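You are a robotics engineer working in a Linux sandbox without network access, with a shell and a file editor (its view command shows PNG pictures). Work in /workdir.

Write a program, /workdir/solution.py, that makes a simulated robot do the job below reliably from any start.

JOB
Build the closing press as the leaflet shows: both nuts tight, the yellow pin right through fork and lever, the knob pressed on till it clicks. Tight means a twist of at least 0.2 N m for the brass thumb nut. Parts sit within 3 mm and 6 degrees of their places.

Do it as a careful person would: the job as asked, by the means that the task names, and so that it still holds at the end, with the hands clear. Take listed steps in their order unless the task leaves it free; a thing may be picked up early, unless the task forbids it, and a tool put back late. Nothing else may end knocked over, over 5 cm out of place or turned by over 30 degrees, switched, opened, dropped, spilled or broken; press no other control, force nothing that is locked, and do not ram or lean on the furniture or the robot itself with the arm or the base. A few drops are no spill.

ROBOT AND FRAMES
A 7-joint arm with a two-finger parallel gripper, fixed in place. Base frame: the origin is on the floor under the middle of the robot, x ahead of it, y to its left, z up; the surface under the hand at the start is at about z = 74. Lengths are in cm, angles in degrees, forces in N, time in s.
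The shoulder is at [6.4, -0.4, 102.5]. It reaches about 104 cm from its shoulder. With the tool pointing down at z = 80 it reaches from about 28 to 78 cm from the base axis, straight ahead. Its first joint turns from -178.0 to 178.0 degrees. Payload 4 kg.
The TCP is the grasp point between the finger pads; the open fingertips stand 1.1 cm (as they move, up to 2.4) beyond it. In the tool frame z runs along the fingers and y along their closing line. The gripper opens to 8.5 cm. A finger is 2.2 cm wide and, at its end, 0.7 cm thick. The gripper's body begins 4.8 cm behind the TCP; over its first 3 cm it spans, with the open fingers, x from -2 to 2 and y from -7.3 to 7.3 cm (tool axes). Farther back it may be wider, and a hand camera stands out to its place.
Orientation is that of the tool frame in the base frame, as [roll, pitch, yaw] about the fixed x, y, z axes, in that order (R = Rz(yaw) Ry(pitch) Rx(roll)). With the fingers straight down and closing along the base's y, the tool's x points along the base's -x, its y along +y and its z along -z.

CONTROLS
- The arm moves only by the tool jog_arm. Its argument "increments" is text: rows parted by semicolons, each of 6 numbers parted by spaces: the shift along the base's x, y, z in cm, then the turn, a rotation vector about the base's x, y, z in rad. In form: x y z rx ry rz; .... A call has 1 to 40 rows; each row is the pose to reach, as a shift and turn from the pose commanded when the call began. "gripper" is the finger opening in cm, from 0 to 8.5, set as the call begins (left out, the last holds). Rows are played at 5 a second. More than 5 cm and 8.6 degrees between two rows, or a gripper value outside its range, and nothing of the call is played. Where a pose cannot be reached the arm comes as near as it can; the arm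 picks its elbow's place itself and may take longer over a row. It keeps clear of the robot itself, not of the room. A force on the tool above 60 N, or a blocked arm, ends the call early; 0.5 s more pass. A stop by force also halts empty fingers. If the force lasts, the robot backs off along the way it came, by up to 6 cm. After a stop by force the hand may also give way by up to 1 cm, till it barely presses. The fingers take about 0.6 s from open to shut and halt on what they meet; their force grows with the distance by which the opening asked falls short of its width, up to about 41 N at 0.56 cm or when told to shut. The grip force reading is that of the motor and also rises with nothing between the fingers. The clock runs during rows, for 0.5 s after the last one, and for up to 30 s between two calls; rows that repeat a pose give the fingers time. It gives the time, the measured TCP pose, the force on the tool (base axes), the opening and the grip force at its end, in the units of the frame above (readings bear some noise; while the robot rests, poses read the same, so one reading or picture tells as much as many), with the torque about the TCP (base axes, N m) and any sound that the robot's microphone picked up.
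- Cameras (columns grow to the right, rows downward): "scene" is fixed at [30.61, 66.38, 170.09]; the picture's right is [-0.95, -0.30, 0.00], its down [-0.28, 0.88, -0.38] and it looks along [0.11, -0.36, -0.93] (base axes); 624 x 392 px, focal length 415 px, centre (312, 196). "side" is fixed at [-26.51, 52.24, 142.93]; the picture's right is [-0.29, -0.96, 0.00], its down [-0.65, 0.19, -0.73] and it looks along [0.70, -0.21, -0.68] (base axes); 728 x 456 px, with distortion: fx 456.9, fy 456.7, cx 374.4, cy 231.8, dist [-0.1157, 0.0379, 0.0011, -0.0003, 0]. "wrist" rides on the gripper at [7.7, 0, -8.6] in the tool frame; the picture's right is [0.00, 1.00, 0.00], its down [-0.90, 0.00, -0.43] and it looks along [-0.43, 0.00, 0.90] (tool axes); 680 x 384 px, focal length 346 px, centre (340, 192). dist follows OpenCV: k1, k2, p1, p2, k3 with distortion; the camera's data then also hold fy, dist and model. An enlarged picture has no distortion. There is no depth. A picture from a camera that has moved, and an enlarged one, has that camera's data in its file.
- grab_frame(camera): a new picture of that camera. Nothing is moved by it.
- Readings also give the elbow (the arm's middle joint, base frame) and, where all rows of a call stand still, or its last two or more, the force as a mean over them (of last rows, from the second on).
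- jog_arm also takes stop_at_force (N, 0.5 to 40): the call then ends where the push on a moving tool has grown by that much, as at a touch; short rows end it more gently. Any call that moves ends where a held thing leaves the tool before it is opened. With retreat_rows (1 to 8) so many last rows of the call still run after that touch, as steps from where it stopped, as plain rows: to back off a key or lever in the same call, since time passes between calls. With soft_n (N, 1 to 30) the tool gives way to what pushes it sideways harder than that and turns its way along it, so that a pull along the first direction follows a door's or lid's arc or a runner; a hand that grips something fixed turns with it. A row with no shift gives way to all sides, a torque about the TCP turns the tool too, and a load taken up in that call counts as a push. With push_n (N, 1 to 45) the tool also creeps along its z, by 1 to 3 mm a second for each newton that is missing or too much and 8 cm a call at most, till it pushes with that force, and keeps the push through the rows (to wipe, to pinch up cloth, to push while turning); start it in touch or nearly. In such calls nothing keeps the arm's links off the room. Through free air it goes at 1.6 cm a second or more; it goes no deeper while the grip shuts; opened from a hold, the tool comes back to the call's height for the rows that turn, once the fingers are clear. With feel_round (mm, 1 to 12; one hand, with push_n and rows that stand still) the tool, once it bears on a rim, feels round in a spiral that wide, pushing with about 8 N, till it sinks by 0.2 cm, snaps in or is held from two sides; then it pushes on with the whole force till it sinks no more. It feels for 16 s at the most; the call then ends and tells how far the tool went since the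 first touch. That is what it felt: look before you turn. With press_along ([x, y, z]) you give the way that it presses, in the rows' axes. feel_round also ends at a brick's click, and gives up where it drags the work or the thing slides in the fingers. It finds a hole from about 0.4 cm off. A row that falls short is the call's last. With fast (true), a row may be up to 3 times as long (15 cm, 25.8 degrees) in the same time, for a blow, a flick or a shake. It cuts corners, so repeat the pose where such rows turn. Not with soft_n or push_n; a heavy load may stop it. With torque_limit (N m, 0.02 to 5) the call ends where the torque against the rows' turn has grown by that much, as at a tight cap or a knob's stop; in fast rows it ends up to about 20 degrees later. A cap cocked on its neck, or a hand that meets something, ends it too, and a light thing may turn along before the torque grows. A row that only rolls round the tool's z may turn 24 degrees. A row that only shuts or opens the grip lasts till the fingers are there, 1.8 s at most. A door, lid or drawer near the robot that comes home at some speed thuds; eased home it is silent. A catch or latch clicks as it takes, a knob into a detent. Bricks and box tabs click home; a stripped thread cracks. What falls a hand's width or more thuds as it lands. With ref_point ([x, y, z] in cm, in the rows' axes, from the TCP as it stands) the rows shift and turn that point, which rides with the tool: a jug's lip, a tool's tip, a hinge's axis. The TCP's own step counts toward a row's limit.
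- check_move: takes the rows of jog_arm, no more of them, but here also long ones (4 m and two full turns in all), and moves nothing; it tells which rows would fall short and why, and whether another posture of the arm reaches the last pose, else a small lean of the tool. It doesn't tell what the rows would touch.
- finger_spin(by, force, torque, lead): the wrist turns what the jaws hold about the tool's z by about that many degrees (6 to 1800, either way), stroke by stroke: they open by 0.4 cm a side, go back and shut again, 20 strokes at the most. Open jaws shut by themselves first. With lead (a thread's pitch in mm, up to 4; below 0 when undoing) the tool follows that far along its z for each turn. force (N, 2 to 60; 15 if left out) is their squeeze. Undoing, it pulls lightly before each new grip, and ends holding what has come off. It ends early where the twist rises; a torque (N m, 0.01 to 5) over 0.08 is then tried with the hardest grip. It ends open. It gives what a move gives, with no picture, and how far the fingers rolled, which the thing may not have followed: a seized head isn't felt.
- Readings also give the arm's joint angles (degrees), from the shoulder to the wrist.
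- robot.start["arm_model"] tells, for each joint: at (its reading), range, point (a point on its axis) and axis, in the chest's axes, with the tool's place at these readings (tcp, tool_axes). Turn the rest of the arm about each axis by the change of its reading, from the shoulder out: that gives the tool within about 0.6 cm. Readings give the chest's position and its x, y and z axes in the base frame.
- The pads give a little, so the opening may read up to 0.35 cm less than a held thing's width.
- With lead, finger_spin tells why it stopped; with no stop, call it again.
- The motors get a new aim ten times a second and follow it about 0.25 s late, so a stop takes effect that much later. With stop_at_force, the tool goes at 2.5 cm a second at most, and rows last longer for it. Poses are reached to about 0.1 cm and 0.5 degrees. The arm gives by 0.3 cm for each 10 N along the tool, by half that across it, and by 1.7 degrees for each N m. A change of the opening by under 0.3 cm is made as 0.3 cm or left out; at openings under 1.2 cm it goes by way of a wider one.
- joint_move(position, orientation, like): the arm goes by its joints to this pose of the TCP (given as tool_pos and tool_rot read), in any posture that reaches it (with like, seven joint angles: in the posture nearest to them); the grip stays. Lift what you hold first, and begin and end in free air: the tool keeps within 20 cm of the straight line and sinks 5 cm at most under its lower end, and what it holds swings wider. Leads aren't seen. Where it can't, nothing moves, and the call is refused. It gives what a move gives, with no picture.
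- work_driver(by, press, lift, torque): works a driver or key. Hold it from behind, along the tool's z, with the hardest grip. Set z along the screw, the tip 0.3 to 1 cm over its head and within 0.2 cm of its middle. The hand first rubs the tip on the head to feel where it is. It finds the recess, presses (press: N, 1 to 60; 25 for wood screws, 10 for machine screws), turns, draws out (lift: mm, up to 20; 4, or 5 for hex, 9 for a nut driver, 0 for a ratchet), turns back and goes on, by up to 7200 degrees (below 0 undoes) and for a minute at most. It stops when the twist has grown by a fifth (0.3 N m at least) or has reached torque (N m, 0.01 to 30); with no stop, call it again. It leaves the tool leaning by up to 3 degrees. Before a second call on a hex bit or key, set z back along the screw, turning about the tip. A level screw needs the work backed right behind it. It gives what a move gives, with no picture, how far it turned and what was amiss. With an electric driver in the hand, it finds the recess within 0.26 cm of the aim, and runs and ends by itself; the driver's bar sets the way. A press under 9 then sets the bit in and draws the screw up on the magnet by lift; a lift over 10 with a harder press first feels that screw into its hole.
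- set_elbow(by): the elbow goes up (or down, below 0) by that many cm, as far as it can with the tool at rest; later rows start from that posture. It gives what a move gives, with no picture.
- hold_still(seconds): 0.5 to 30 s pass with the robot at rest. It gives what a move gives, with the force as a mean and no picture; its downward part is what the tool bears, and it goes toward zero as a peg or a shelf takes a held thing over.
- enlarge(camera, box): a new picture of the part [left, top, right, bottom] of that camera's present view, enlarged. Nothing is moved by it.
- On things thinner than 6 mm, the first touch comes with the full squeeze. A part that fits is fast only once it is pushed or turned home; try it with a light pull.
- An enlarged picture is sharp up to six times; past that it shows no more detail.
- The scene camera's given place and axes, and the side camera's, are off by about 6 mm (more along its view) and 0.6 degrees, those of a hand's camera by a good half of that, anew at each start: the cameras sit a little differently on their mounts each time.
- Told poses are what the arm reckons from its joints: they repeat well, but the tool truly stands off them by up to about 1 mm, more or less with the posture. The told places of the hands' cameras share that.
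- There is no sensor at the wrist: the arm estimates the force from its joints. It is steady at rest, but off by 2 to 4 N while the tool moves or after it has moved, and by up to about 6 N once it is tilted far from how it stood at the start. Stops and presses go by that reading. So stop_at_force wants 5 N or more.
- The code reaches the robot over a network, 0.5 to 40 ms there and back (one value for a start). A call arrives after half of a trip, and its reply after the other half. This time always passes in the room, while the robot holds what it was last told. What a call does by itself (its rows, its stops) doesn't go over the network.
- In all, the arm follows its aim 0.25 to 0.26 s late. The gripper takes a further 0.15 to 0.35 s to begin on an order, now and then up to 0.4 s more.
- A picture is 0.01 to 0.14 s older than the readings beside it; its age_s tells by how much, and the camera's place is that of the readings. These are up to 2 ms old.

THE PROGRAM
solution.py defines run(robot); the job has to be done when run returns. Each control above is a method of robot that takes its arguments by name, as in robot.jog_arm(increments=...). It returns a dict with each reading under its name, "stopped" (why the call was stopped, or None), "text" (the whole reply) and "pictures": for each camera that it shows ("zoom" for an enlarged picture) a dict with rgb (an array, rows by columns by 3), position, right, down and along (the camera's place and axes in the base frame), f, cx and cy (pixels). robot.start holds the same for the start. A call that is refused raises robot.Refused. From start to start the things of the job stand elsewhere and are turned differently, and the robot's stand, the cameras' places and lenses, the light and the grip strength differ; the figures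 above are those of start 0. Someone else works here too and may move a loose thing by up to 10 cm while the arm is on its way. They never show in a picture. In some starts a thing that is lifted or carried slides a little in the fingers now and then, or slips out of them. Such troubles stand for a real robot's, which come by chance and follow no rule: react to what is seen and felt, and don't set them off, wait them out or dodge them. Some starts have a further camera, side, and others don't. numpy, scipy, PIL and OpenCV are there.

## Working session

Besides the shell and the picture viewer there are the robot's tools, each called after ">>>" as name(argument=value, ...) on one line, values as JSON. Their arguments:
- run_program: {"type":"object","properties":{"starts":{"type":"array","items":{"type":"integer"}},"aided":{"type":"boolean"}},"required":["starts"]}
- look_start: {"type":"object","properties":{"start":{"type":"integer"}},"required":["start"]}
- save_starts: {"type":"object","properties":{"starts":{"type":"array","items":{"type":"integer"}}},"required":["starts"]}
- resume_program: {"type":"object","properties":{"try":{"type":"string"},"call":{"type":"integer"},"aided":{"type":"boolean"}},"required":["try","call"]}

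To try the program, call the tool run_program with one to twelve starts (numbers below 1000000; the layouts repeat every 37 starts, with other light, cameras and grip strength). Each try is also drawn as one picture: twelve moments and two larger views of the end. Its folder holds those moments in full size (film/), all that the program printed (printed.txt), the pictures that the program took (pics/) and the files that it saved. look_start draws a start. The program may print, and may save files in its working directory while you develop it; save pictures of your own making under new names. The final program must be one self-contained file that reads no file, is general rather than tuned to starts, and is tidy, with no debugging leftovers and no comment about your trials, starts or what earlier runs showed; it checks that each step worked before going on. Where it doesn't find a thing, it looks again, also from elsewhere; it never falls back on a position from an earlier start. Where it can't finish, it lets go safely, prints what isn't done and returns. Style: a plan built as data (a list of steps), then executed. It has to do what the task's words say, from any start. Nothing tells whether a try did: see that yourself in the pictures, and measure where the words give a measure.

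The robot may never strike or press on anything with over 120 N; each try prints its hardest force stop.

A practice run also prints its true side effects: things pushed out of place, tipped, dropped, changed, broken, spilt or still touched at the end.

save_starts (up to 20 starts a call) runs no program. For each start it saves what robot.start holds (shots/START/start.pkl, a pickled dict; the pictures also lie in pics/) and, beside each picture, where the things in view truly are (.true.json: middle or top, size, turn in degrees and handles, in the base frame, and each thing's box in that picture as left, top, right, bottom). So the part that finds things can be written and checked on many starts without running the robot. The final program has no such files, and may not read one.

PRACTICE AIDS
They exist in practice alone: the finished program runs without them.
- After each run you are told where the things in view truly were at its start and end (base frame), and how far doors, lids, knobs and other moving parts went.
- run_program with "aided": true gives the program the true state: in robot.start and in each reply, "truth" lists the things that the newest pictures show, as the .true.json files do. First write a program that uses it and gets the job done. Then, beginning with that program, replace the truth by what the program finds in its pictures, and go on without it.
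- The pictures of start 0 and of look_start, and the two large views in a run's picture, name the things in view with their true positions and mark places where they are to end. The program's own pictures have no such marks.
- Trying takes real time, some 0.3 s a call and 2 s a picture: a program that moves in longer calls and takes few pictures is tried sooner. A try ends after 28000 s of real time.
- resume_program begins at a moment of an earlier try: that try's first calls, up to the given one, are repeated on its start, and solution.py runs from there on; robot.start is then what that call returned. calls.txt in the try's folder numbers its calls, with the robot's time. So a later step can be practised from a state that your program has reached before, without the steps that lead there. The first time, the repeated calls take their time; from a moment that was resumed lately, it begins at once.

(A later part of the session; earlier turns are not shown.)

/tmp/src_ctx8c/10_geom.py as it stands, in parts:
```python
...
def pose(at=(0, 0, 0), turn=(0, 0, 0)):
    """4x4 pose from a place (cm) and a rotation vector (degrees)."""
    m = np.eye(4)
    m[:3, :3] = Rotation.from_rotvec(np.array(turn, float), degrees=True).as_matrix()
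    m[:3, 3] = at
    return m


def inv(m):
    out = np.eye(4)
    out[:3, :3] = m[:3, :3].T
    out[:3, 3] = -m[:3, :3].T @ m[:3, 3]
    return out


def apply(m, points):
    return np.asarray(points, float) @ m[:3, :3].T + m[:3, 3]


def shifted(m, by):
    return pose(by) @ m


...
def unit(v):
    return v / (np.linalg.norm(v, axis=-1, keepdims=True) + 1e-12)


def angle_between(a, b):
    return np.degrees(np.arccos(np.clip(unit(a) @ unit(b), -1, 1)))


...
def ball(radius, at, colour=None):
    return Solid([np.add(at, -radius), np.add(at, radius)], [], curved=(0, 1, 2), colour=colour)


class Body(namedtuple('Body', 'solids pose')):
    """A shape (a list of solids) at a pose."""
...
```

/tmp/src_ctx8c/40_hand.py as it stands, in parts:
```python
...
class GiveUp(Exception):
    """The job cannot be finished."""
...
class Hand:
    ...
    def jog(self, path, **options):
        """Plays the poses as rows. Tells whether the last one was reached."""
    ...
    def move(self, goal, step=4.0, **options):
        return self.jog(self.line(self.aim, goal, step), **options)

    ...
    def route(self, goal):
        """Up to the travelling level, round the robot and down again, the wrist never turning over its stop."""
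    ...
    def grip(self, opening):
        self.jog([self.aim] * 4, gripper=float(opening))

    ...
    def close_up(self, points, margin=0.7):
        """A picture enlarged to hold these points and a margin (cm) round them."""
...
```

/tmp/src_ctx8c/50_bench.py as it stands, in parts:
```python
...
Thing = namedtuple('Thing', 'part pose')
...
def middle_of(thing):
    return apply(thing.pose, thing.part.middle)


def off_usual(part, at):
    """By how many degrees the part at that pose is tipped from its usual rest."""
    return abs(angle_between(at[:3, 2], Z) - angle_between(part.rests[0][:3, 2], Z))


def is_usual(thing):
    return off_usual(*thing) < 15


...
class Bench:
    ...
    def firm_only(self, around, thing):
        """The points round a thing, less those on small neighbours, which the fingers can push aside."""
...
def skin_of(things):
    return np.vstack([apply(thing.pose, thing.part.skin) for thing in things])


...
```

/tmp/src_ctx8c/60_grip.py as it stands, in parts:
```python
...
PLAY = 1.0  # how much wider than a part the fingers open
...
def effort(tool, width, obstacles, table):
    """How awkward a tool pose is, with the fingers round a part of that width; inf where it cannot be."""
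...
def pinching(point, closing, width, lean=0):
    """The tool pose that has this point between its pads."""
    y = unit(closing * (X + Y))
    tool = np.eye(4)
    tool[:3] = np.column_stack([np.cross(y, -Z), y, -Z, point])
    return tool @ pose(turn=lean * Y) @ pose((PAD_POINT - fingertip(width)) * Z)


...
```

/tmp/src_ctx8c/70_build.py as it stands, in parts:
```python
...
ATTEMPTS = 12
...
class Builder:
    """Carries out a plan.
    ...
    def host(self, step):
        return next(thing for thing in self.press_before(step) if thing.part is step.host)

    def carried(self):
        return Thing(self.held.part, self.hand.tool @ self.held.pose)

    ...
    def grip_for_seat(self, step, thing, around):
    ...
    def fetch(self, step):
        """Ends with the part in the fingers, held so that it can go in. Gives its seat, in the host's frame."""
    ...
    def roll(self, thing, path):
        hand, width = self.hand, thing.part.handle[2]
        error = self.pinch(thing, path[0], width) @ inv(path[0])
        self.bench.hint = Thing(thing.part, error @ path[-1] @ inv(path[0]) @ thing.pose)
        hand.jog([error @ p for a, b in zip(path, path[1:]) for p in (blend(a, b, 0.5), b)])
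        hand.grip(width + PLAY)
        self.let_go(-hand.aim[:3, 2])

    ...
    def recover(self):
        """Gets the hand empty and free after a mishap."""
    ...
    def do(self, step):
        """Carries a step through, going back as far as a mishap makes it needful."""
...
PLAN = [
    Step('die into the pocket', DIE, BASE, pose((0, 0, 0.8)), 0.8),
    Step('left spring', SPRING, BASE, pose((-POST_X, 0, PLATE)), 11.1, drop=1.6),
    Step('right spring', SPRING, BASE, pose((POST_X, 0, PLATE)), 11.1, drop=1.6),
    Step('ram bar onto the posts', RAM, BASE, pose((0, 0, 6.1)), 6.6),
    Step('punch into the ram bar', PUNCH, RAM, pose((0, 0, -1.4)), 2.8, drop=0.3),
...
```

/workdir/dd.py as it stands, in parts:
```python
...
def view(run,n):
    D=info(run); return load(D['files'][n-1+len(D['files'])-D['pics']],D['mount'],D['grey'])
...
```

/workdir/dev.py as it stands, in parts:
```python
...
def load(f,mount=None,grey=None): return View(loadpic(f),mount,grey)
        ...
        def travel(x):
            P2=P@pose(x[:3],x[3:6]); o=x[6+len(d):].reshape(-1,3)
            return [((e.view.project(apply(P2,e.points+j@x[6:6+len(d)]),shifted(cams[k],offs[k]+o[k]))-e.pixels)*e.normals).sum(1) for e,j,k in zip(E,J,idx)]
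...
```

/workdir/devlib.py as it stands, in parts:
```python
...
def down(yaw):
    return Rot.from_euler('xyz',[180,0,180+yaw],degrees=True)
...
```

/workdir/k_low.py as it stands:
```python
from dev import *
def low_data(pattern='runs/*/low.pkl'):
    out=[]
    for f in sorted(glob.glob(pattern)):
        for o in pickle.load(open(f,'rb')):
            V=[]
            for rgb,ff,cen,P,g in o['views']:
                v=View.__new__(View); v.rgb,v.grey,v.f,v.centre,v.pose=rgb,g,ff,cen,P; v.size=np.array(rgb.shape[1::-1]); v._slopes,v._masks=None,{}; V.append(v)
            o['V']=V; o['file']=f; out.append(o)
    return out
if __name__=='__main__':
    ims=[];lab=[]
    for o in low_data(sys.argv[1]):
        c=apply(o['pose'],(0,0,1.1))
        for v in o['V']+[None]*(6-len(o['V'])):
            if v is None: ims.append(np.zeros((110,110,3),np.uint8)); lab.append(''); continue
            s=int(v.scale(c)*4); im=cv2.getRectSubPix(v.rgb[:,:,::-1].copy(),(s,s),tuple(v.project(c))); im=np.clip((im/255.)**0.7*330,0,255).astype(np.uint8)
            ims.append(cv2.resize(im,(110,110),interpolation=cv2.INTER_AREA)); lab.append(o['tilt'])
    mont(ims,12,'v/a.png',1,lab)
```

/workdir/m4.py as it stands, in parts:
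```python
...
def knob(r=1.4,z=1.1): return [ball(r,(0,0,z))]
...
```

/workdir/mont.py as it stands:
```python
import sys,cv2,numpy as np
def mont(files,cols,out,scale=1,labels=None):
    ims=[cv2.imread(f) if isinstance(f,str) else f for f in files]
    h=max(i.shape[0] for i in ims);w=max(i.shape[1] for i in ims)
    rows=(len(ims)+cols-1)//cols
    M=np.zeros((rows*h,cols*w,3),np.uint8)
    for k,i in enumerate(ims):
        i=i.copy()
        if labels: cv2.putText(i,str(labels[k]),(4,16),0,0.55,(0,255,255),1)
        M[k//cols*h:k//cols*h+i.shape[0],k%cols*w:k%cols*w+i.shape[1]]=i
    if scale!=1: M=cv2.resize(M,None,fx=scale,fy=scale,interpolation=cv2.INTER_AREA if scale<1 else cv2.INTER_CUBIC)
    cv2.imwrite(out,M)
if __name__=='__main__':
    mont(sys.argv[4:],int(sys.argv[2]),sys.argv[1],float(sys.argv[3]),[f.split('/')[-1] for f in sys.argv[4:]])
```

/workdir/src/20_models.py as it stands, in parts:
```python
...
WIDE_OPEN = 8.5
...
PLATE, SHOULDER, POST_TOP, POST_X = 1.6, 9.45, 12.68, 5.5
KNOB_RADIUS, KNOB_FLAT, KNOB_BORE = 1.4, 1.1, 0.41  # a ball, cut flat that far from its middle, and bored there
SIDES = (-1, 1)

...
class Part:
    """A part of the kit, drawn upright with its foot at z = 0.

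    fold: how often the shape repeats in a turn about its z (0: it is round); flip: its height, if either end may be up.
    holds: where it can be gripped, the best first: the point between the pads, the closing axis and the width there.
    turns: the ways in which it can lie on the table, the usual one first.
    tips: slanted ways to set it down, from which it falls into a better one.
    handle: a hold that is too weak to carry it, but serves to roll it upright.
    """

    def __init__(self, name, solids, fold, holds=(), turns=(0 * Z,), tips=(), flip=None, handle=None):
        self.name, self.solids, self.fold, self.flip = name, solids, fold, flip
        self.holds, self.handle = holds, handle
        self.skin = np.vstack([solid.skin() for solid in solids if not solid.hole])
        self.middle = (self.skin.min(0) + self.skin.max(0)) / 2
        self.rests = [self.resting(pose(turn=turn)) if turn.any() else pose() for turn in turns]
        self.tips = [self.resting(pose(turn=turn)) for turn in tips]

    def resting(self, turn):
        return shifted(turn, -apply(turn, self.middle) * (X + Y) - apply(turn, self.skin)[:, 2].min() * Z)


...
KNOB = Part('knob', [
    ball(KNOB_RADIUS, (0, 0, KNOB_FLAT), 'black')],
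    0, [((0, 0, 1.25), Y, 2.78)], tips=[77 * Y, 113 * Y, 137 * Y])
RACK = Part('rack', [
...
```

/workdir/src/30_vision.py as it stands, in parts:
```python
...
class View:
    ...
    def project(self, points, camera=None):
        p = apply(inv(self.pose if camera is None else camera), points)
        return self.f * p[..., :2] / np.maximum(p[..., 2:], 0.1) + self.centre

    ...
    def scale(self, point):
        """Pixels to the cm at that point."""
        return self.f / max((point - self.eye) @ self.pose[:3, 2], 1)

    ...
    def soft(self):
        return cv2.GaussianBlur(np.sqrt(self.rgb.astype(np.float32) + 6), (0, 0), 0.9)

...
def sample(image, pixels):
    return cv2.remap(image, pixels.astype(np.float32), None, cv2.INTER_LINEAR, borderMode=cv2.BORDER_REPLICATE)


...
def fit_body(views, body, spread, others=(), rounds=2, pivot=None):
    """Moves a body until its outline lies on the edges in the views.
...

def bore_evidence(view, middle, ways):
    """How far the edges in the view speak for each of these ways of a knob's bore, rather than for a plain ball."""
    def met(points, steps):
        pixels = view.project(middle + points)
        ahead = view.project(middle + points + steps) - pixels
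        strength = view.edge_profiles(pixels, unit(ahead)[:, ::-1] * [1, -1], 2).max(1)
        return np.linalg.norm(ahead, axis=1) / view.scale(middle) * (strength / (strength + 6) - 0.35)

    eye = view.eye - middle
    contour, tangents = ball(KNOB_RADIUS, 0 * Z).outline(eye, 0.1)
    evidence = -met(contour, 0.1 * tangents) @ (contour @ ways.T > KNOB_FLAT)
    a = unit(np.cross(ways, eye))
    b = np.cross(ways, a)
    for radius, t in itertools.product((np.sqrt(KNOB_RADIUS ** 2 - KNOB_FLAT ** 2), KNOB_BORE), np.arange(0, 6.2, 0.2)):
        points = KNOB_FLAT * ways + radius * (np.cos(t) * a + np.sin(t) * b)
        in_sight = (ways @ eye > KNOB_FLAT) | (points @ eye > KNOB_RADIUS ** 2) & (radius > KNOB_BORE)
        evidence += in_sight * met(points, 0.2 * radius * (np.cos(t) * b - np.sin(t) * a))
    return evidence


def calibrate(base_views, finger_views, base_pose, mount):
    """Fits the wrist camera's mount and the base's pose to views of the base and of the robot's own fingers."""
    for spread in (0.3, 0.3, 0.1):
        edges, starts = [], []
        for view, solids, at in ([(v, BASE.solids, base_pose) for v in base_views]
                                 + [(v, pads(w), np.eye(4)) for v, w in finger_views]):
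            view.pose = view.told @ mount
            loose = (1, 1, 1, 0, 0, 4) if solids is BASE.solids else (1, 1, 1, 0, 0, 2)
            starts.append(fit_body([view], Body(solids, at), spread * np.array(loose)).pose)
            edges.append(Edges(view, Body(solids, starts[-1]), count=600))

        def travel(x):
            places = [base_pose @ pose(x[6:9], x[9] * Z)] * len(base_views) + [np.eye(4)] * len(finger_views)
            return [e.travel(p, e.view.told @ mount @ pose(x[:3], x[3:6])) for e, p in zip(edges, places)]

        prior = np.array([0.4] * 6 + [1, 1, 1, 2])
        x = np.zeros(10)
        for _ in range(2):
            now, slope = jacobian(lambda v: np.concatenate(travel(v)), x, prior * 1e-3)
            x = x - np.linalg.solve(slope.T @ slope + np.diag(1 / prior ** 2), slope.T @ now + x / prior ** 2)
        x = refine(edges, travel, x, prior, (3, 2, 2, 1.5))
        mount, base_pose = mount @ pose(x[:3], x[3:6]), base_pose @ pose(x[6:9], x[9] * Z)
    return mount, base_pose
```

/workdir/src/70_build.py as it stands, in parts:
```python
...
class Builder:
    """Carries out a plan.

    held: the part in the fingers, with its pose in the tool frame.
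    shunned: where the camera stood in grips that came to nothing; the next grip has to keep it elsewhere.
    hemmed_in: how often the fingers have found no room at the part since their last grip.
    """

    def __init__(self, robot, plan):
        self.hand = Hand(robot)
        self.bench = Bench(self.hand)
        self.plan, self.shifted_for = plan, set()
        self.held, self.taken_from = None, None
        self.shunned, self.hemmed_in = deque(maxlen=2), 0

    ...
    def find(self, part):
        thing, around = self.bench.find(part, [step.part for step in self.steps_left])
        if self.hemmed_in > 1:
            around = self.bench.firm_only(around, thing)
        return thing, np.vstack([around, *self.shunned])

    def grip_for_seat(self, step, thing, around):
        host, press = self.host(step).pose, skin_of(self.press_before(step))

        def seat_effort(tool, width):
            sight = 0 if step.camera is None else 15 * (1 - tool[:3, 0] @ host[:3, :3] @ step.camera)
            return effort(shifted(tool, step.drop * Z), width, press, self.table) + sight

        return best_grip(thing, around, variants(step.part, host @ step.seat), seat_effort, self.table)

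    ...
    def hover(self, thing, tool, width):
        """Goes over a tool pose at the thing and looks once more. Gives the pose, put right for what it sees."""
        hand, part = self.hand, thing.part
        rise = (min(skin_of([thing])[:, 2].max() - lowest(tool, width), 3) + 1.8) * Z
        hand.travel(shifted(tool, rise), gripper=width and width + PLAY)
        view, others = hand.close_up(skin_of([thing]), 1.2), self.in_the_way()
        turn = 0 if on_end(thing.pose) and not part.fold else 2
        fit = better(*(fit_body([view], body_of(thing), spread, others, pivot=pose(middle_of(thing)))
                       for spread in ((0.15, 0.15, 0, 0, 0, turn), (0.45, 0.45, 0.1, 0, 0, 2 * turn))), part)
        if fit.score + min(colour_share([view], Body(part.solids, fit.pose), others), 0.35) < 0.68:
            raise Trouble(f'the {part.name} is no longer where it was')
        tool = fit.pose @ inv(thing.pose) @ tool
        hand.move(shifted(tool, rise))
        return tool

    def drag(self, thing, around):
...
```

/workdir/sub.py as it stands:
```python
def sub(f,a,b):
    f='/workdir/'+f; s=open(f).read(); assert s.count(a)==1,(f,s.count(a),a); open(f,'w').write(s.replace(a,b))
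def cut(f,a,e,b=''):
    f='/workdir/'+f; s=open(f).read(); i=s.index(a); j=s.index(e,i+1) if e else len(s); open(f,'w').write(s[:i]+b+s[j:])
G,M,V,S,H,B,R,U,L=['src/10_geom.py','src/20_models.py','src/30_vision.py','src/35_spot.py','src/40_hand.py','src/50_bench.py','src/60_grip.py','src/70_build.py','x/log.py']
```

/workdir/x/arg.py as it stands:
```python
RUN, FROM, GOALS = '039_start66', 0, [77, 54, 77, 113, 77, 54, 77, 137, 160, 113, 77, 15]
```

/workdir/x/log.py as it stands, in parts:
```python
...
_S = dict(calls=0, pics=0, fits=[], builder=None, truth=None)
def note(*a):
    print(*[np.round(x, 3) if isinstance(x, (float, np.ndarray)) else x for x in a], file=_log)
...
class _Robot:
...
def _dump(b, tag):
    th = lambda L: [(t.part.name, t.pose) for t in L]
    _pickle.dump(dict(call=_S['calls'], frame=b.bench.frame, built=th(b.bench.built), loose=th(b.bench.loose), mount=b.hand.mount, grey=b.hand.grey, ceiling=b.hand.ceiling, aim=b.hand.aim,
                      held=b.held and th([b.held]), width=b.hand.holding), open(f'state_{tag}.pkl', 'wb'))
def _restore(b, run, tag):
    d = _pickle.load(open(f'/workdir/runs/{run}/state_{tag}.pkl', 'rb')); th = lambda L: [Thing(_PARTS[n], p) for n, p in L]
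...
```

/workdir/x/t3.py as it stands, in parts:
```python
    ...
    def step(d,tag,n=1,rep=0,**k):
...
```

```bash
cd /workdir && cat > k_tune.py <<'E'
from k_low import *
import time
ways=unit(np.random.default_rng(0).normal(size=(4000,3)))
D=low_data(); CC=pickle.load(open('k_centres.pkl','rb'))
R,F,B=1.4,1.15,0.42
def ev(view,middle,ways,P):
    eye=view.eye-middle
    image=cv2.GaussianBlur(view.tones(),(0,0),P['blur']*view.scale(middle))
    def tones(points): return sample(image,view.project(middle+points))
    across=unit(np.cross(eye,Z)); cell=0.05
    steps=np.arange(-R,R,cell)
    points=np.array([a*across+b*unit(np.cross(eye,across)) for a in steps for b in steps])
    r=np.linalg.norm(points,axis=1); points=points[(r<R-0.05)&(r>F-0.02)]
    here,behind,inner=(tones(p[None])[0] for p in (points,(R+0.1)*unit(points),(F-0.1)*unit(points)))
    W=np.array(P['w'])
    d1,d2=np.linalg.norm((here-behind)*W,axis=1),np.linalg.norm((here-inner)*W,axis=1)
    see=np.clip(1-d1/P['t'],-P['neg'],1)
    rays=unit(points-eye); nearest=eye-(rays@eye)[:,None]*rays; off=(nearest**2).sum(1,keepdims=True)
    cut=nearest@ways.T-F>np.abs(rays@ways.T)*np.sqrt(R**2-off)
    e1=cell**2*see@cut/0.25
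    a=unit(np.cross(ways,eye)); b=np.cross(ways,a); t=np.linspace(0,2*np.pi,16,endpoint=False)[:,None,None]
    ring=np.cos(t)*a+np.sin(t)*b
    c=tones(F*ways+0.64*ring)[...,2]-tones((F-0.05)*ways+0.27*ring)[...,2]
    facing=(ways@unit(eye-F*ways).T).diagonal() if False else (ways*unit(eye-F*ways)).sum(1)
    e2=np.clip(c/P['c']-1,-P['neg2'],1).mean(0)*np.clip(2*facing-0.2,0,1)
    return e1,e2
def trial(P,verbose=False,sub=None):
    up=[];good=[];bad=0
    for o,C in zip(D,CC):
        if not o['V']: continue
        idx=[i for i in range(len(C)) if sub is None or len(C)<5 or i%2==sub]
        E=np.array([ev(o['V'][i],C[i],ways,P) for i in idx]); m=E.sum((0,1))*(ways[:,2]>-0.75); k=m.argmax(); w=ways[k]; far=m[ways@w<0.85].max()
        tilt=angle_between(w,-Z); ok=abs(tilt-o['tilt'])<12 and ('042' in o['file'] or angle_between(w,o['guess'])<25)
        if o['tilt']<5: up.append(m[k])
        elif ok: good.append(m[k]-0*far)
        else: bad+=1
        if verbose: print(o['file'].split('/')[1],len(idx),'tilt',o['tilt'],'found %.0f'%tilt,'ok' if ok else '--','merit %.2f'%m[k],E[:,0,k].round(1),E[:,1,k].round(1),'next %.2f'%far)
    return 'upright max %.2f'%max(up),'tipped',np.sort(good)[:6].round(2),'bad',bad
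if __name__=='__main__':
    P=dict(blur=0.025,w=(2,2,1),t=0.25,neg=1,c=0.3,neg2=1)
    print(trial(P,True))
E
python3 k_tune.py
```

```text
042_start19 3 tilt 0 found 34 -- merit 0.00 [0. 0. 0.] [-0. -0. -0.] next 0.00
042_start19 3 tilt 137 found 133 ok merit 0.49 [-0.5  0.  -0. ] [-0.  1. -0.] next -0.00
042_start19 3 tilt 137 found 136 ok merit 1.05 [0.  0.  0.1] [ 0.5  0.4 -0. ] next 0.00
042_start19 3 tilt 114 found 113 ok merit 1.00 [0. 0. 0.] [-0.  1. -0.] next 0.00
042_start19 3 tilt 77 found 78 ok merit 0.27 [ 0.  -0.1  0. ] [-0.   0.3 -0. ] next -0.00
042_start19 3 tilt 137 found 133 ok merit 1.21 [ 0.2  0.  -0. ] [-0.  1. -0.] next 0.01
042_start19 3 tilt 77 found 100 -- merit 0.07 [0. 0. 0.] [-0.   0.1 -0. ] next 0.07
042_start19 3 tilt 77 found 42 -- merit 0.07 [0.  0.1 0. ] [-0. -0. -0.] next 0.06
042_start19 3 tilt 115 found 120 ok merit 0.15 [ 0.1 -0.   0. ] [-0.1  0.1 -0. ] next 0.00
043_start72 6 tilt 0 found 34 -- merit -0.00 [-0.  -0.2  0.   0.   0.   0. ] [-0. -0. -0. -0. -0. -0.] next -0.00
043_start72 6 tilt 0 found 34 -- merit -0.00 [-0.  -0.2  0.   0.   0.   0. ] [-0. -0. -0. -0. -0. -0.] next -0.00
043_start72 6 tilt 0 found 34 -- merit -0.00 [-0.  -0.3  0.   0.   0.   0. ] [-0. -0. -0. -0. -0. -0.] next -0.00
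043_start72 6 tilt 0 found 34 -- merit -0.00 [-0.  -0.3  0.   0.   0.   0. ] [-0. -0. -0. -0. -0. -0.] next -0.00
043_start72 6 tilt 0 found 34 -- merit -0.00 [-0.  -0.3  0.   0.   0.   0. ] [-0. -0. -0. -0. -0. -0.] next -0.00
043_start72 6 tilt 0 found 34 -- merit -0.00 [-0.  -0.2  0.   0.   0.   0. ] [-0. -0. -0. -0. -0. -0.] next -0.00
043_start72 6 tilt 0 found 34 -- merit -0.00 [-0.  -0.2  0.   0.   0.   0. ] [-0. -0. -0. -0. -0. -0.] next -0.00
043_start72 6 tilt 0 found 156 -- merit 0.00 [ 0.  -0.3 -0.   0.   0.   0. ] [-0.3 -0.  -0.   0.5  0.4 -0.2] next -0.00
043_start72 6 tilt 0 found 34 -- merit -0.00 [-0.  -0.2  0.   0.   0.   0. ] [-0. -0. -0. -0. -0. -0.] next -0.00
043_start72 6 tilt 0 found 34 -- merit -0.00 [-0.  -0.2  0.   0.   0.   0. ] [-0. -0. -0. -0. -0. -0.] next -0.00
044_start66 5 tilt 0 found 34 -- merit -0.00 [-0.  0.  0.  0.  0.] [-0. -0. -0. -0. -0.] next 0.00
044_start66 5 tilt 77 found 81 ok merit 1.22 [ 0.  0.  0. -0.  0.] [-0.   1.   0.2 -0.  -0. ] next 0.00
044_start66 5 tilt 53 found 57 ok merit 0.07 [0. 0. 0. 0. 0.] [-0.  0. -0. -0. -0.] next -0.00
044_start66 5 tilt 77 found 82 ok merit 0.94 [ 0.  0. -0. -0.  0.] [-0.  1. -0. -0. -0.] next 0.00
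044_start66 5 tilt 111 found 107 ok merit 1.67 [ 0.   0.   0.  -0.1  0. ] [-0.   1.   0.8 -0.  -0. ] next -0.00
044_start66 5 tilt 77 found 79 ok merit 0.95 [0.  0.  0.1 0.  0. ] [-0.   1.  -0.1 -0.  -0. ] next 0.07
044_start66 5 tilt 53 found 34 -- merit -0.00 [-0.  0.  0.  0.  0.] [-0. -0. -0. -0. -0.] next 0.00
044_start66 5 tilt 77 found 79 ok merit 1.20 [ 0.   0.  -0.1  0.   0. ] [-0.   1.   0.3 -0.  -0. ] next -0.00
044_start66 5 tilt 137 found 136 ok merit 2.47 [-0.1  0.   0.  -0.   0.2] [-0.   1.   1.   0.4 -0. ] next 0.00
044_start66 5 tilt 160 found 163 ok merit 3.50 [0. 0. 0. 0. 0.] [0.2 1.  1.  0.9 0.4] next 0.00
044_start66 5 tilt 111 found 116 ok merit 3.00 [0.  0.  0.  0.  0.1] [-0.   0.9  1.   1.  -0.1] next -0.00
044_start66 5 tilt 77 found 77 ok merit 1.45 [ 0.   0.1  0.   0.  -0.1] [-0.  -0.1  1.   0.5 -0. ] next -0.00
('upright max 0.00', 'tipped', array([0.07, 0.15, 0.27, 0.49, 0.94, 0.95]), 'bad', 3)
```

```bash
cd /workdir && cat > k_vis.py <<'E'
from k_tune import *
ims=[];lab=[]
for j,i in ((6,1),(7,0),(7,1),(8,0),(21,1),(21,2),(25,1),(25,2),(24,2),(20,3),(10,1),(10,4)):
    o=D[j]; v=o['V'][i]; c=CC[j][i]; eye=v.eye-c; across=unit(np.cross(eye,Z)); up=unit(np.cross(eye,across))
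    th=np.linspace(0,2*np.pi,300)[None,:,None]; r=np.linspace(1.65,0.9,76)[:,None,None]
    p=c+r*(np.cos(th)*across+np.sin(th)*up); im=sample(v.rgb[:,:,::-1].copy(),v.project(p)); im=np.clip((im/255.)**0.6*330,0,255).astype(np.uint8)
    im=cv2.resize(im,None,fx=2,fy=1.6); im[int(25*1.6),::8]=(0,255,255); ims.append(im); lab.append(f"{j} {i} t{o['tilt']}")
mont(ims,2,'v/a.png',1,lab)
E
python3 k_vis.py
```

```text
(no output)
```

View /workdir/v/a.png

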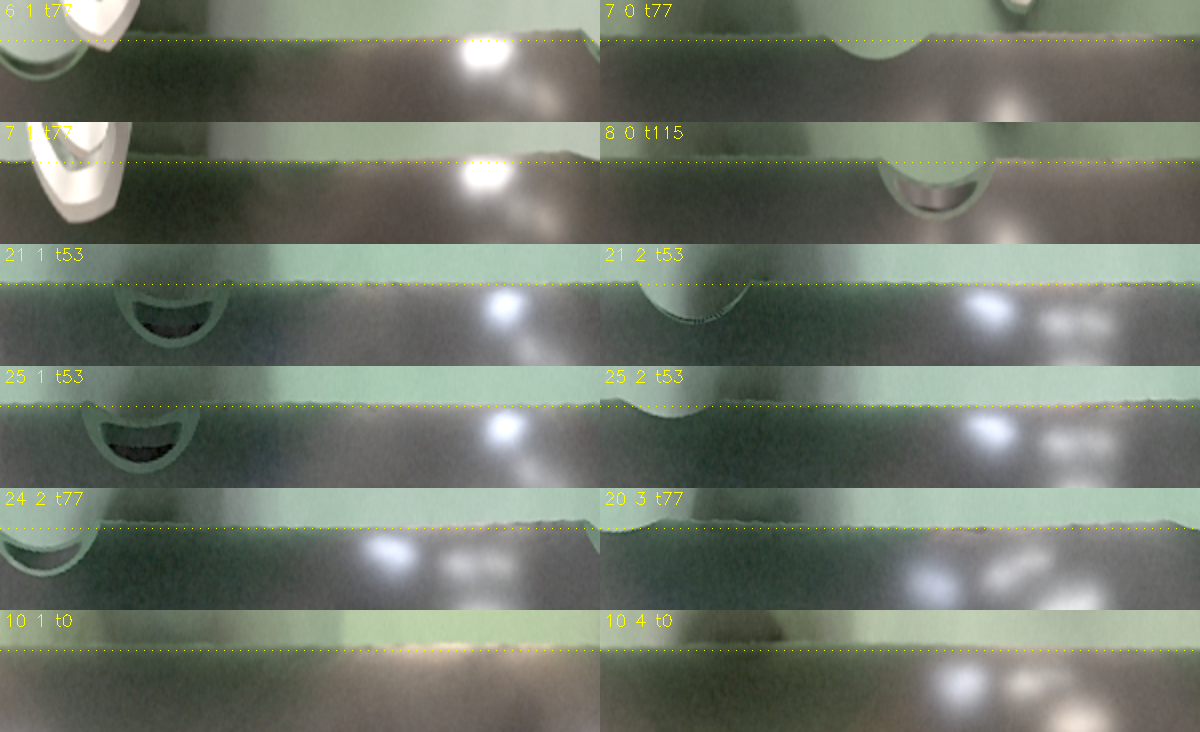

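```bash
cd /workdir && cat > k_tune.py <<'E'
from k_low import *
import time
N=8000; k=np.arange(N); z=1-(k+0.5)*1.75/N; ways=np.c_[np.sqrt(1-z*z)*np.cos(2.39996*k),np.sqrt(1-z*z)*np.sin(2.39996*k),z]
D=low_data()
if not os.path.exists('k_centres.pkl') or len(pickle.load(open('k_centres.pkl','rb')))!=len(D):
    pickle.dump([[apply(fit_body([v],Body(KNOB.solids,o['pose']),(0.25,0.25,0.25,0,0,0)).pose,KNOB.middle) for v in o['V']] for o in D],open('k_centres.pkl','wb'))
CC=pickle.load(open('k_centres.pkl','rb'))
R,F,B=1.4,1.15,0.42; RIM=np.sqrt(R*R-F*F)
def ev(view,middle,ways,P):
    eye=view.eye-middle; scale=view.scale(middle)
    light=cv2.GaussianBlur(view.tones()[...,2],(0,0),P['blur']*scale)
    a=unit(np.cross(ways,eye)); b=np.cross(ways,a); t=np.linspace(0,2*np.pi,20,endpoint=False)[:,None,None]
    ring,along=np.cos(t)*a+np.sin(t)*b,np.cos(t)*b-np.sin(t)*a
    rim=F*ways+RIM*ring; px=view.project(middle+rim); ahead=view.project(middle+rim+0.1*along)-px
    n=unit(ahead)[...,::-1]*[1,-1]*scale*P['d']
    L=[sample(light,px+k*n) for k in (-3,-1,1,3)]
    sharp=np.abs(L[2]-L[1])-np.minimum(np.abs(L[1]-L[0]),np.abs(L[3]-L[2]))*P['fl']
    on=(rim@eye/np.linalg.norm(eye)-R*R/np.linalg.norm(eye))>P['on']
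    e1=(on*np.linalg.norm(ahead,axis=-1)/scale/0.1*np.clip(sharp/P['t']-1,-P['neg'],1)).sum(0)/10
    c=sample(light,view.project(middle+F*ways+0.64*ring))-sample(light,view.project(middle+(F-0.05)*ways+0.27*ring))
    facing=(ways*unit(eye-F*ways)).sum(1)
    e2=np.clip(c/P['c']-1,-P['neg2'],1).mean(0)*np.clip(2*facing-0.2,0,1)*P['k']
    return e1,e2
def trial(P,verbose=False,sub=None):
    up=[];good=[];bad=0
    for j,(o,C) in enumerate(zip(D,CC)):
        if not o['V'] or 11<j<18: continue
        idx=[i for i in range(len(C)) if sub is None or len(C)<5 or i%2==sub]
        E=np.array([ev(o['V'][i],C[i],ways,P) for i in idx]); m=E.sum((0,1)); k=m.argmax(); w=ways[k]; far=m[ways@w<0.85].max()
        tilt=angle_between(w,-Z); ok=abs(tilt-o['tilt'])<12 and ('042' in o['file'] or angle_between(w,o['guess'])<25)
        if o['tilt']<5: up.append(m[k])
        elif ok: good.append(m[k]-0*far)
        else: bad+=1
        if verbose: print(j,len(idx),'tilt',o['tilt'],'found %.0f'%tilt,'ok' if ok else '--','merit %.2f'%m[k],E[:,0,k].round(1)+0,E[:,1,k].round(1)+0,'next %.2f'%far)
    return 'upright max %.2f'%max(up),'tipped',np.sort(good)[:6].round(2),'bad',bad
if __name__=='__main__':
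    P=dict(blur=0.018,d=0.04,fl=1,on=0.1,t=0.08,neg=0.5,c=0.3,neg2=0.5,k=1)
    print(trial(P,True))
    for key,vals in dict(blur=(0.01,0.03),d=(0.025,0.06),fl=(0,2),on=(0,0.25),t=(0.05,0.13),neg=(0.25,1),c=(0.2,0.45),neg2=(0.2,1)).items():
        for v in vals: print(key,v,*trial({**P,key:v}))
E
rm k_centres.pkl; time python3 k_tune.py
```

```text
0 3 tilt 0 found 123 -- merit 1.33 [0.5 0.7 0.5] [ 0.  -0.3  0. ] next 1.13
1 3 tilt 137 found 137 ok merit 3.20 [0.6 1.1 0.6] [0.  0.9 0. ] next 1.18
2 3 tilt 137 found 136 ok merit 2.60 [0.5 0.7 0.4] [0.6 0.4 0. ] next 1.13
3 3 tilt 114 found 114 ok merit 2.53 [0.5 1.1 0. ] [0. 1. 0.] next 1.14
4 3 tilt 77 found 122 -- merit 1.62 [0.5 0.8 0.5] [ 0.  -0.2  0. ] next 1.06
5 3 tilt 137 found 136 ok merit 3.79 [0.6 1.6 0.6] [0. 1. 0.] next 1.09
6 3 tilt 77 found 123 -- merit 1.24 [0.4 0.5 0.5] [ 0.  -0.1  0. ] next 1.18
7 3 tilt 77 found 123 -- merit 1.47 [0.3 0.9 0.5] [ 0.  -0.2  0. ] next 1.22
8 3 tilt 115 found 112 ok merit 1.21 [0.5 0.6 0. ] [0.  0.1 0. ] next 1.19
9 6 tilt 0 found 44 -- merit 1.24 [ 0.6  0.   0.   0.3  0.4 -0.1] [0. 0. 0. 0. 0. 0.] next 1.08
10 6 tilt 0 found 42 -- merit 1.28 [0.3 0.  0.  0.5 0.  0.5] [0. 0. 0. 0. 0. 0.] next 1.18
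11 6 tilt 0 found 42 -- merit 1.37 [0.5 0.  0.  0.4 0.4 0.2] [0. 0. 0. 0. 0. 0.] next 1.16
18 6 tilt 0 found 43 -- merit 1.34 [0.5 0.  0.  0.4 0.3 0.2] [0. 0. 0. 0. 0. 0.] next 1.23
19 5 tilt 0 found 124 -- merit 1.39 [ 0.5 -0.1  0.5  0.5  0.3] [-0.2  0.   0.   0.   0. ] next 1.10
20 5 tilt 77 found 78 ok merit 3.57 [0.  1.4 0.2 0.6 0. ] [0.  1.  0.5 0.  0. ] next 1.48
21 5 tilt 53 found 53 ok merit 1.69 [0.  0.7 0.6 0.3 0. ] [0.  0.1 0.  0.  0. ] next 1.19
22 5 tilt 77 found 77 ok merit 3.58 [0.  1.3 0.7 0.5 0. ] [0.  1.  0.1 0.  0. ] next 1.40
23 5 tilt 111 found 111 ok merit 4.67 [0.1 1.5 0.6 0.6 0. ] [0.  1.  0.8 0.  0. ] next 1.48
24 5 tilt 77 found 77 ok merit 3.07 [0.  1.1 0.7 0.3 0. ] [0. 1. 0. 0. 0.] next 1.47
25 5 tilt 53 found 123 -- merit 1.65 [0.5 0.2 0.5 0.5 0.3] [-0.2  0.   0.   0.   0. ] next 1.39
26 5 tilt 77 found 76 ok merit 3.52 [0.  1.1 0.5 0.6 0. ] [0.  1.  0.4 0.  0. ] next 1.45
27 5 tilt 137 found 137 ok merit 7.53 [0.6 1.8 1.4 0.7 0.6] [0.  1.  1.  0.5 0. ] next 1.35
28 5 tilt 160 found 159 ok merit 8.14 [0.6 0.7 1.7 1.1 0.7] [0.2 1.  1.  0.8 0.4] next 1.54
29 5 tilt 111 found 111 ok merit 6.67 [0.  0.6 1.2 1.4 0.6] [0.  0.9 1.  1.  0. ] next 1.49
30 5 tilt 77 found 76 ok merit 4.18 [0.  0.7 1.4 0.  0.6] [0.  0.  1.  0.6 0. ] next 1.47
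('upright max 1.39', 'tipped', array([1.21, 1.69, 2.53, 2.6 , 3.07, 3.2 ]), 'bad', 4)
blur 0.01 upright max 1.39 tipped [1.29 1.7  2.5  2.62 2.85 3.2 ] bad 4
blur 0.03 upright max 1.40 tipped [1.74 2.53 2.55 3.12 3.13 3.52] bad 5
d 0.025 upright max 0.93 tipped [0.96 1.04 1.33 1.65 2.3  2.43] bad 2
d 0.06 upright max 2.10 tipped [1.88 2.58 2.75 3.18 3.29 3.59] bad 5
fl 0 upright max 2.70 tipped [2.55 2.67 3.15 3.24 3.61 3.62] bad 6
fl 2 upright max 1.00 tipped [0.98 0.99 1.   1.32 1.66 2.39] bad 1
on 0 upright max 1.64 tipped [1.35 1.85 2.75 2.84 3.38 3.54] bad 4
on 0.25 upright max 1.10 tipped [1.17 1.28 1.3  2.23 2.49 2.57] bad 3
t 0.05 upright max 2.10 tipped [2.61 2.79 3.17 3.32 3.6  3.7 ] bad 6
t 0.13 upright max 1.03 tipped [1.   1.02 1.33 1.65 2.35 2.41] bad 2
neg 0.25 upright max 1.79 tipped [1.69 2.62 2.68 3.1  3.22 3.56] bad 5
neg 1 upright max 1.30 tipped [1.16 1.38 1.69 2.39 2.52 3.04] bad 3
c 0.2 upright max 1.51 tipped [1.71 2.53 2.6  3.08 3.22 3.52] bad 5
c 0.45 upright max 1.37 tipped [1.18 1.65 2.53 2.59 3.07 3.18] bad 4
neg2 0.2 upright max 1.75 tipped [1.7  2.53 2.6  3.09 3.21 3.52] bad 5
neg2 1 upright max 1.37 tipped [1.2  1.22 1.68 2.53 2.6  3.05] bad 3
real	1m16.178s
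user	1m11.910s
sys	0m15.180s
```

```bash
cd /workdir && python3 - <<'E'
from sub import *
cut('k_tune.py',"    P=dict(blur",None,"""    P=dict(blur=0.018,d=0.035,fl=2,on=0.5,t=0.08,neg=0.5,c=0.3,neg2=0.5,k=1)
    print(trial(P,True))
    for key,vals in dict(blur=(0.01,0.03),d=(0.025,0.05),fl=(1,3),on=(0.4,0.6),t=(0.05,0.12),neg=(0.25,1),k=(0.5,)).items():
        for v in vals: print(key,v,*trial({**P,key:v}))
    for s in (0,1): print('sub',s,*trial(P,False,s))
""")
E
python3 k_tune.py | sed 's/ found/ f/; s/merit/m/; s/0\. /. /g'
```

```text
0 3 tilt 0 f 48 -- m 0.36 [.  0.3 0.1] [. . 0.] next 0.30
1 3 tilt 137 f 137 ok m 2.30 [0.4 0.8 0.1] [.  0.9 . ] next 0.26
2 3 tilt 137 f 136 ok m 2.06 [0.3 0.6 0.2] [0.6 0.4 . ] next 0.31
3 3 tilt 114 f 115 ok m 1.39 [.  0.4 . ] [. 1. 0.] next 0.32
4 3 tilt 77 f 76 ok m 0.79 [.  0.4 . ] [.  0.4 . ] next 0.33
5 3 tilt 137 f 138 ok m 2.44 [0.3 1.1 0.1] [. 1. 0.] next 0.39
6 3 tilt 77 f 78 ok m 0.59 [.  0.6 . ] [. . 0.] next 0.30
7 3 tilt 77 f 57 -- m 0.43 [.  0.4 . ] [. . 0.] next 0.35
8 3 tilt 115 f 112 ok m 0.99 [0.5 0.4 . ] [.  0.1 . ] next 0.37
9 6 tilt 0 f 46 -- m -0.03 [ .   .   .   0.1 -0.2  . ] [. . . . . 0.] next -0.09
10 6 tilt 0 f 44 -- m 0.05 [ .   .   .   0.3 -0.2  . ] [. . . . . 0.] next -0.02
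11 6 tilt 0 f 42 -- m 0.08 [ .   .   .   .   0.2 -0.1] [. . . . . 0.] next -0.03
18 6 tilt 0 f 43 -- m -0.05 [ .   .   .   0.1 -0.1  . ] [. . . . . 0.] next -0.08
19 5 tilt 0 f 47 -- m 0.10 [0.1 .  .  .  . ] [. . . . 0.] next 0.06
20 5 tilt 77 f 76 ok m 2.29 [.  0.7 0.2 .  . ] [.  1.  0.4 .  . ] next 0.26
21 5 tilt 53 f 53 ok m 1.10 [.  0.6 0.4 .  . ] [.  0.1 .  .  . ] next 0.20
22 5 tilt 77 f 77 ok m 2.52 [.  0.8 0.6 .  . ] [.  1.  0.1 .  . ] next 0.28
23 5 tilt 111 f 111 ok m 3.75 [.  1.3 0.2 0.5 . ] [.  1.  0.8 .  . ] next 0.22
24 5 tilt 77 f 76 ok m 2.28 [.  0.7 0.6 .  . ] [. 1. . . 0.] next 0.34
25 5 tilt 53 f 54 ok m 1.01 [.  0.6 0.3 .  . ] [.  0.1 .  .  . ] next 0.24
26 5 tilt 77 f 76 ok m 2.49 [.  0.7 0.4 .  . ] [.  1.  0.4 .  . ] next 0.31
27 5 tilt 137 f 137 ok m 6.21 [0.3 1.7 0.8 0.4 0.5] [.  1.  1.  0.5 . ] next 0.23
28 5 tilt 160 f 159 ok m 6.13 [0.4 0.1 1.1 0.6 0.5] [0.2 1.  1.  0.8 0.4] next 0.14
29 5 tilt 111 f 111 ok m 5.37 [.  0.2 1.  0.7 0.6] [.  0.9 1.  1.  . ] next 0.48
30 5 tilt 77 f 76 ok m 3.21 [ .   0.6  0.9 -0.1  0.3] [.  .  1.  0.6 . ] next 0.31
('upright max 0.36', 'tipped', array([0.59, 0.79, 0.99, 1.01, 1.1 , 1.39]), 'bad', 1)
blur 0.01 upright max 0.33 tipped [0.59 0.79 0.9  1.   1.02 1.41] bad 1
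blur 0.03 upright max 0.34 tipped [0.46 0.59 0.74 0.84 1.03 1.14] bad 0
d 0.025 upright max 0.05 tipped [0.59 0.66 0.75 0.9  1.13 1.28] bad 1
d 0.05 upright max 0.69 tipped [0.59 0.87 0.9  1.04 1.09 1.42] bad 1
fl 1 upright max 0.65 tipped [0.59 0.82 1.04 1.14 1.17 1.43] bad 1
fl 3 upright max 0.20 tipped [0.59 0.6  0.76 0.93 0.98 1.3 ] bad 1
on 0.4 upright max 0.44 tipped [0.59 0.77 0.79 0.99 1.21 1.24] bad 0
on 0.6 upright max 0.26 tipped [0.48 0.73 0.75 0.96 1.1  1.39] bad 1
t 0.05 upright max 0.60 tipped [0.59 0.88 1.04 1.06 1.14 1.53] bad 1
t 0.12 upright max 0.11 tipped [0.59 0.7  0.73 0.92 1.04 1.27] bad 1
neg 0.25 upright max 0.38 tipped [0.59 0.83 1.01 1.03 1.1  1.47] bad 1
neg 1 upright max 0.34 tipped [0.59 0.73 0.93 1.01 1.1  1.35] bad 1
k 0.5 upright max 0.36 tipped [0.59 0.59 0.89 0.93 0.94 1.06] bad 1
sub 0 upright max 0.36 tipped [0.3  0.47 0.59 0.59 0.63 0.76] bad 1
sub 1 upright max 0.36 tipped [0.59 0.67 0.75 0.79 0.99 1.01] bad 1
```

```bash
cd /workdir && python3 - <<'E'
from sub import *
sub(M,"KNOB_RADIUS, KNOB_FLAT, KNOB_BORE = 1.4, 1.1, 0.41  # a ball, cut flat that far from its middle, and bored there\n","KNOB_RADIUS, KNOB_FLAT = 1.4, 1.15  # the knob is a ball, cut flat that far from its middle and bored there\n")
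sub(M,"ball(KNOB_RADIUS, (0, 0, KNOB_FLAT), 'black')]","ball(KNOB_RADIUS, (0, 0, 1.1), 'black')]")
sub(M,"tips=[77 * Y, 113 * Y, 137 * Y]","tips=[77 * Y, 112 * Y, 137 * Y]")
sub(M,"    tips: slanted ways to set it down, from which it falls into a better one.\n","    tips: slanted ways to set it down, on the way to a better one.\n")
cut(V,"def bore_evidence(","def calibrate(",'''def bore_evidence(view, middle, ways):
    """How well a close view of the knob bears out each of these ways for its bore to point.

    The bore is darker than the flat round it. The flat's rim is a sharp edge, while the ball's gleams are soft.
    """
    eye, scale = view.eye - middle, view.scale(middle)
    light = cv2.GaussianBlur(view.tones()[..., 2], (0, 0), 0.02 * scale)
    angles = np.radians(range(0, 360, 18))[:, None, None]
    across = unit(np.cross(ways, eye))
    ring = np.cos(angles) * across + np.sin(angles) * np.cross(ways, across)
    flat, bore = (sample(light, view.project(middle + KNOB_FLAT * ways + radius * ring)) for radius in (0.64, 0.27))
    facing = np.clip(2 * (ways * unit(eye - KNOB_FLAT * ways)).sum(1) - 0.2, 0, 1)
    rim = KNOB_FLAT * ways + np.sqrt(KNOB_RADIUS ** 2 - KNOB_FLAT ** 2) * ring
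    pixels = view.project(middle + rim)
    ahead = (np.roll(pixels, 1, 0) - np.roll(pixels, -1, 0)) / 2
    normals = 0.03 * scale * unit(ahead)[..., ::-1] * [1, -1]
    before, on, after = np.abs(np.diff([sample(light, pixels + k * normals) for k in (-3, -1, 1, 3)], axis=0))
    lengths = np.linalg.norm(ahead, axis=2) / scale * (rim @ unit(eye) > 0.6)
    return (0.4 * (lengths * np.clip((on - 2 * np.minimum(before, after)) / 0.1 - 1, -0.5, 1)).sum(0)
            + facing * np.clip((flat - bore) / 0.3 - 1, -0.5, 1).mean(0))


def knob_turn(views, at):
    """The turn from upright that these close views show of a knob at about that pose."""
    heights, bearings = np.linspace(1, -0.75, 8000), np.arange(8000) * np.pi * (3 - np.sqrt(5))
    ways = np.c_[np.c_[np.cos(bearings), np.sin(bearings)] * np.sqrt(1 - heights ** 2)[:, None], heights]
    evidence = np.zeros(len(ways))
    for view in views:
        fit = fit_body([view], Body(KNOB.solids, at), (0.25, 0.25, 0.25, 0, 0, 0))
        evidence += bore_evidence(view, apply(fit.pose, KNOB.middle), ways)
    bore = ways[evidence.argmax()] if evidence.max() > 0.4 else -Z
    return unit(np.cross(bore + 1e-6 * X, Z)) * angle_between(-Z, bore)


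''')
sub(U,"""        if self.hemmed_in > 1:
            around = self.bench.firm_only(around, thing)
        return thing, np.vstack([around, *self.shunned])
""","""        if part is KNOB and part in self.touched:
            thing = self.bench.loose[0] = self.sight_bore(thing, around)
        if self.hemmed_in > 1:
            around = self.bench.firm_only(around, thing)
        return thing, np.vstack([around, *self.shunned])

    def sight_bore(self, knob, around):
        \"\"\"The knob, turned as it lies. Its bore hardly shows from above, so the hand goes round it, low down.\"\"\"
        hand, middle, width, views = self.hand, middle_of(knob), 2 * KNOB_RADIUS, []
        for side in range(0, 360, 60):
            for lean, yaw in itertools.product((-25, -12, 0), (side, side - 15, side + 15)):
                tool = pinching(middle, pose(turn=yaw * Z)[:3, 1], width, lean) @ pose(-3.5 * Z)
                if effort(tool, width, around, self.table) < np.inf:
                    hand.travel(tool, gripper=width + PLAY)
                    views.append(hand.close_up(skin_of([knob]), 1))
                    break
        return Thing(KNOB, pose(middle, knob_turn(views, knob.pose)) @ pose(-KNOB.middle))
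""")
sub(U,"""    def grip_for_seat(self, step, thing, around):
""","""    def grip_for_seat(self, step, thing, around):
        if thing.part is KNOB and not is_usual(thing):
            return None
""")
sub(U,"""        self.plan, self.shifted_for = plan, set()
""","""        self.plan, self.shifted_for, self.touched = plan, set(), set()
""")
sub(U,"""        tool = fit.pose @ inv(thing.pose) @ tool
        hand.move(shifted(tool, rise))
""","""        tool = fit.pose @ inv(thing.pose) @ tool
        hand.move(shifted(tool, rise))
        self.touched.add(part)
""")
sub(U,"""    held: the part in the fingers, with its pose in the tool frame.
""","""    held: the part in the fingers, with its pose in the tool frame; touched: the parts that the fingers have been at.
""")
E
cat > k_det.py <<'E'
from k_low import *
import time
_be=bore_evidence; acc=[]
def bore_evidence(*a): r=_be(*a); acc.append(r); return r
import dev; dev.bore_evidence=bore_evidence
for o in low_data(sys.argv[1] if len(sys.argv)>1 else 'runs/*/low.pkl'):
    if not o['V']: continue
    acc.clear(); t=time.time(); turn=knob_turn(o['V'],o['pose']); w=pose(turn=turn)[:3,:3]@-Z
    print(o['file'].split('/')[1][:3],len(o['V']),'tilt',o['tilt'],'found %.0f'%angle_between(w,-Z),'off %.0f'%angle_between(w,o['guess']),'m %.2f'%sum(acc).max(),'%.1fs'%(time.time()-t),end=' | ')
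E
python3 k_det.py
```

```text
042 3 tilt 0 found 0 off 0 m 0.05 0.2s | 042 3 tilt 137 found 138 off 131 m 2.07 0.2s | 042 3 tilt 137 found 136 off 134 m 1.52 0.2s | 042 3 tilt 114 found 113 off 135 m 1.39 0.2s | 042 3 tilt 77 found 76 off 137 m 0.70 0.3s | 042 3 tilt 137 found 138 off 139 m 2.49 0.2s | 042 3 tilt 77 found 76 off 131 m 0.58 0.2s | 042 3 tilt 77 found 78 off 121 m 0.46 0.2s | 042 3 tilt 115 found 111 off 123 m 0.61 0.2s | 043 6 tilt 0 found 0 off 0 m -0.18 0.4s | 043 6 tilt 0 found 0 off 0 m -0.20 0.4s | 043 6 tilt 0 found 0 off 0 m -0.15 0.4s | 043 6 tilt 0 found 0 off 0 m -0.16 0.5s | 043 6 tilt 0 found 0 off 0 m -0.13 0.5s | 043 6 tilt 0 found 0 off 0 m -0.16 0.5s | 043 6 tilt 0 found 0 off 0 m -0.18 0.5s | 043 6 tilt 0 found 0 off 0 m -0.21 0.4s | 043 6 tilt 0 found 0 off 0 m -0.15 0.4s | 043 6 tilt 0 found 0 off 0 m -0.21 0.4s | 044 5 tilt 0 found 0 off 0 m 0.00 0.4s | 044 5 tilt 77 found 76 off 4 m 2.17 0.4s | 044 5 tilt 53 found 53 off 7 m 1.02 0.4s | 044 5 tilt 77 found 76 off 2 m 2.37 0.4s | 044 5 tilt 111 found 110 off 3 m 3.33 0.4s | 044 5 tilt 77 found 78 off 5 m 2.12 0.4s | 044 5 tilt 53 found 52 off 10 m 1.01 0.4s | 044 5 tilt 77 found 77 off 9 m 1.93 0.4s | 044 5 tilt 137 found 137 off 9 m 5.33 0.4s | 044 5 tilt 160 found 159 off 6 m 5.26 0.5s | 044 5 tilt 111 found 111 off 2 m 4.21 0.4s | 044 5 tilt 77 found 76 off 2 m 2.73 0.4s | 
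```

```bash
cd /workdir && sed -i 's/if evidence.max() > 0.4 else/if evidence.max() > 0.3 else/' src/30_vision.py
cat > x/knob3.py <<'E'
def _kt():
    t = [t for t in _S['truth'] or [] if t['name'] == 'black ball knob']; b = _S['builder']
    return (apply(inv(b.bench.frame), t[0]['centre']).round(1), t[0]['tilt']) if t else None
_sb = Builder.sight_bore
def _sight(b, knob, around):
    n = _S['pics']; k = _sb(b, knob, around); note('BORE views', _S['pics'] - n, 'found', round(off_usual(*k)), 'truth', _kt()); return k
Builder.sight_bore = _sight
_do2 = Builder.do
def _do_knob(b, step):
    if step.part is not KNOB: return _do2(b, step)
    rng, hand = np.random.default_rng(int(abs(b.bench.frame[0, 3]) * 100) + SEED), b.hand; _dump(b, 13); note('STEP 13 with drops call', _S['calls'])
    for cycle in range(KNOB_DROPS):
        for _ in range(ATTEMPTS):
            try:
                seat = b.fetch(step); note('FETCHED', _kt())
                goal = shifted(b.host(step).pose @ seat @ inv(b.held.pose), 2.5 * Z); path = hand.route(goal); n = int(rng.integers(1, max(len(path) - 5, 2)))
                hand.jog(path[:n]); width, hand.holding = hand.holding, None
                hand.jog(path[n:n + 3], gripper=WIDE_OPEN); hand.holding = width; hand.opening = 0
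                note('DROPPED', apply(inv(b.bench.frame), middle_of(b.carried())).round(1)); b.recover(); break
            except (Trouble, hand.robot.Refused): b.recover()
        else: raise GiveUp('no fetch')
    _do2(b, step)
Builder.do = _do_knob
if 'RUN' in globals():
    def run(robot):
        b = Builder(_Robot(robot), PLAN); _restore(b, RUN, 13)
        try: b.do(PLAN[13])
        except (Trouble, GiveUp) as e: print('Trouble', e)
        except Exception as e: note('CRASH', _tb.format_exc())
        finally: _pickle.dump(dict(pics=_S['pics'], fits=_S['fits'], frame=b.bench.frame, mount=b.hand.mount), open('fits.pkl', 'wb'))
E
cat > kl.sh <<'E'
#!/bin/bash
for d in /workdir/runs/$1*; do echo "== $(basename $d)"; sed -n '/^STEP 13/,$p' $d/log.txt | grep "BORE\|FETCHED\|DROPPED\|TROUBLE\|GAVE\|CRASH\|DRAG\|PUSH\|clearing grip\|verdict\|DONE" | sed 's/array//g; s/cpu.*//; s/  */ /g; s/clearing grip.*tilt.,/carry/; s/truth/T/; s/found/f/; s/views //' | cut -c1-${2:-90} | tr '\n' ';'; echo; done
E
chmod +x kl.sh; echo "RUN, KNOB_DROPS, SEED = '039_start59', 4, 0" > x/arg.py && ./build.sh x/log.py x/arg.py x/knob3.py
```

```text
2016 solution.py
```

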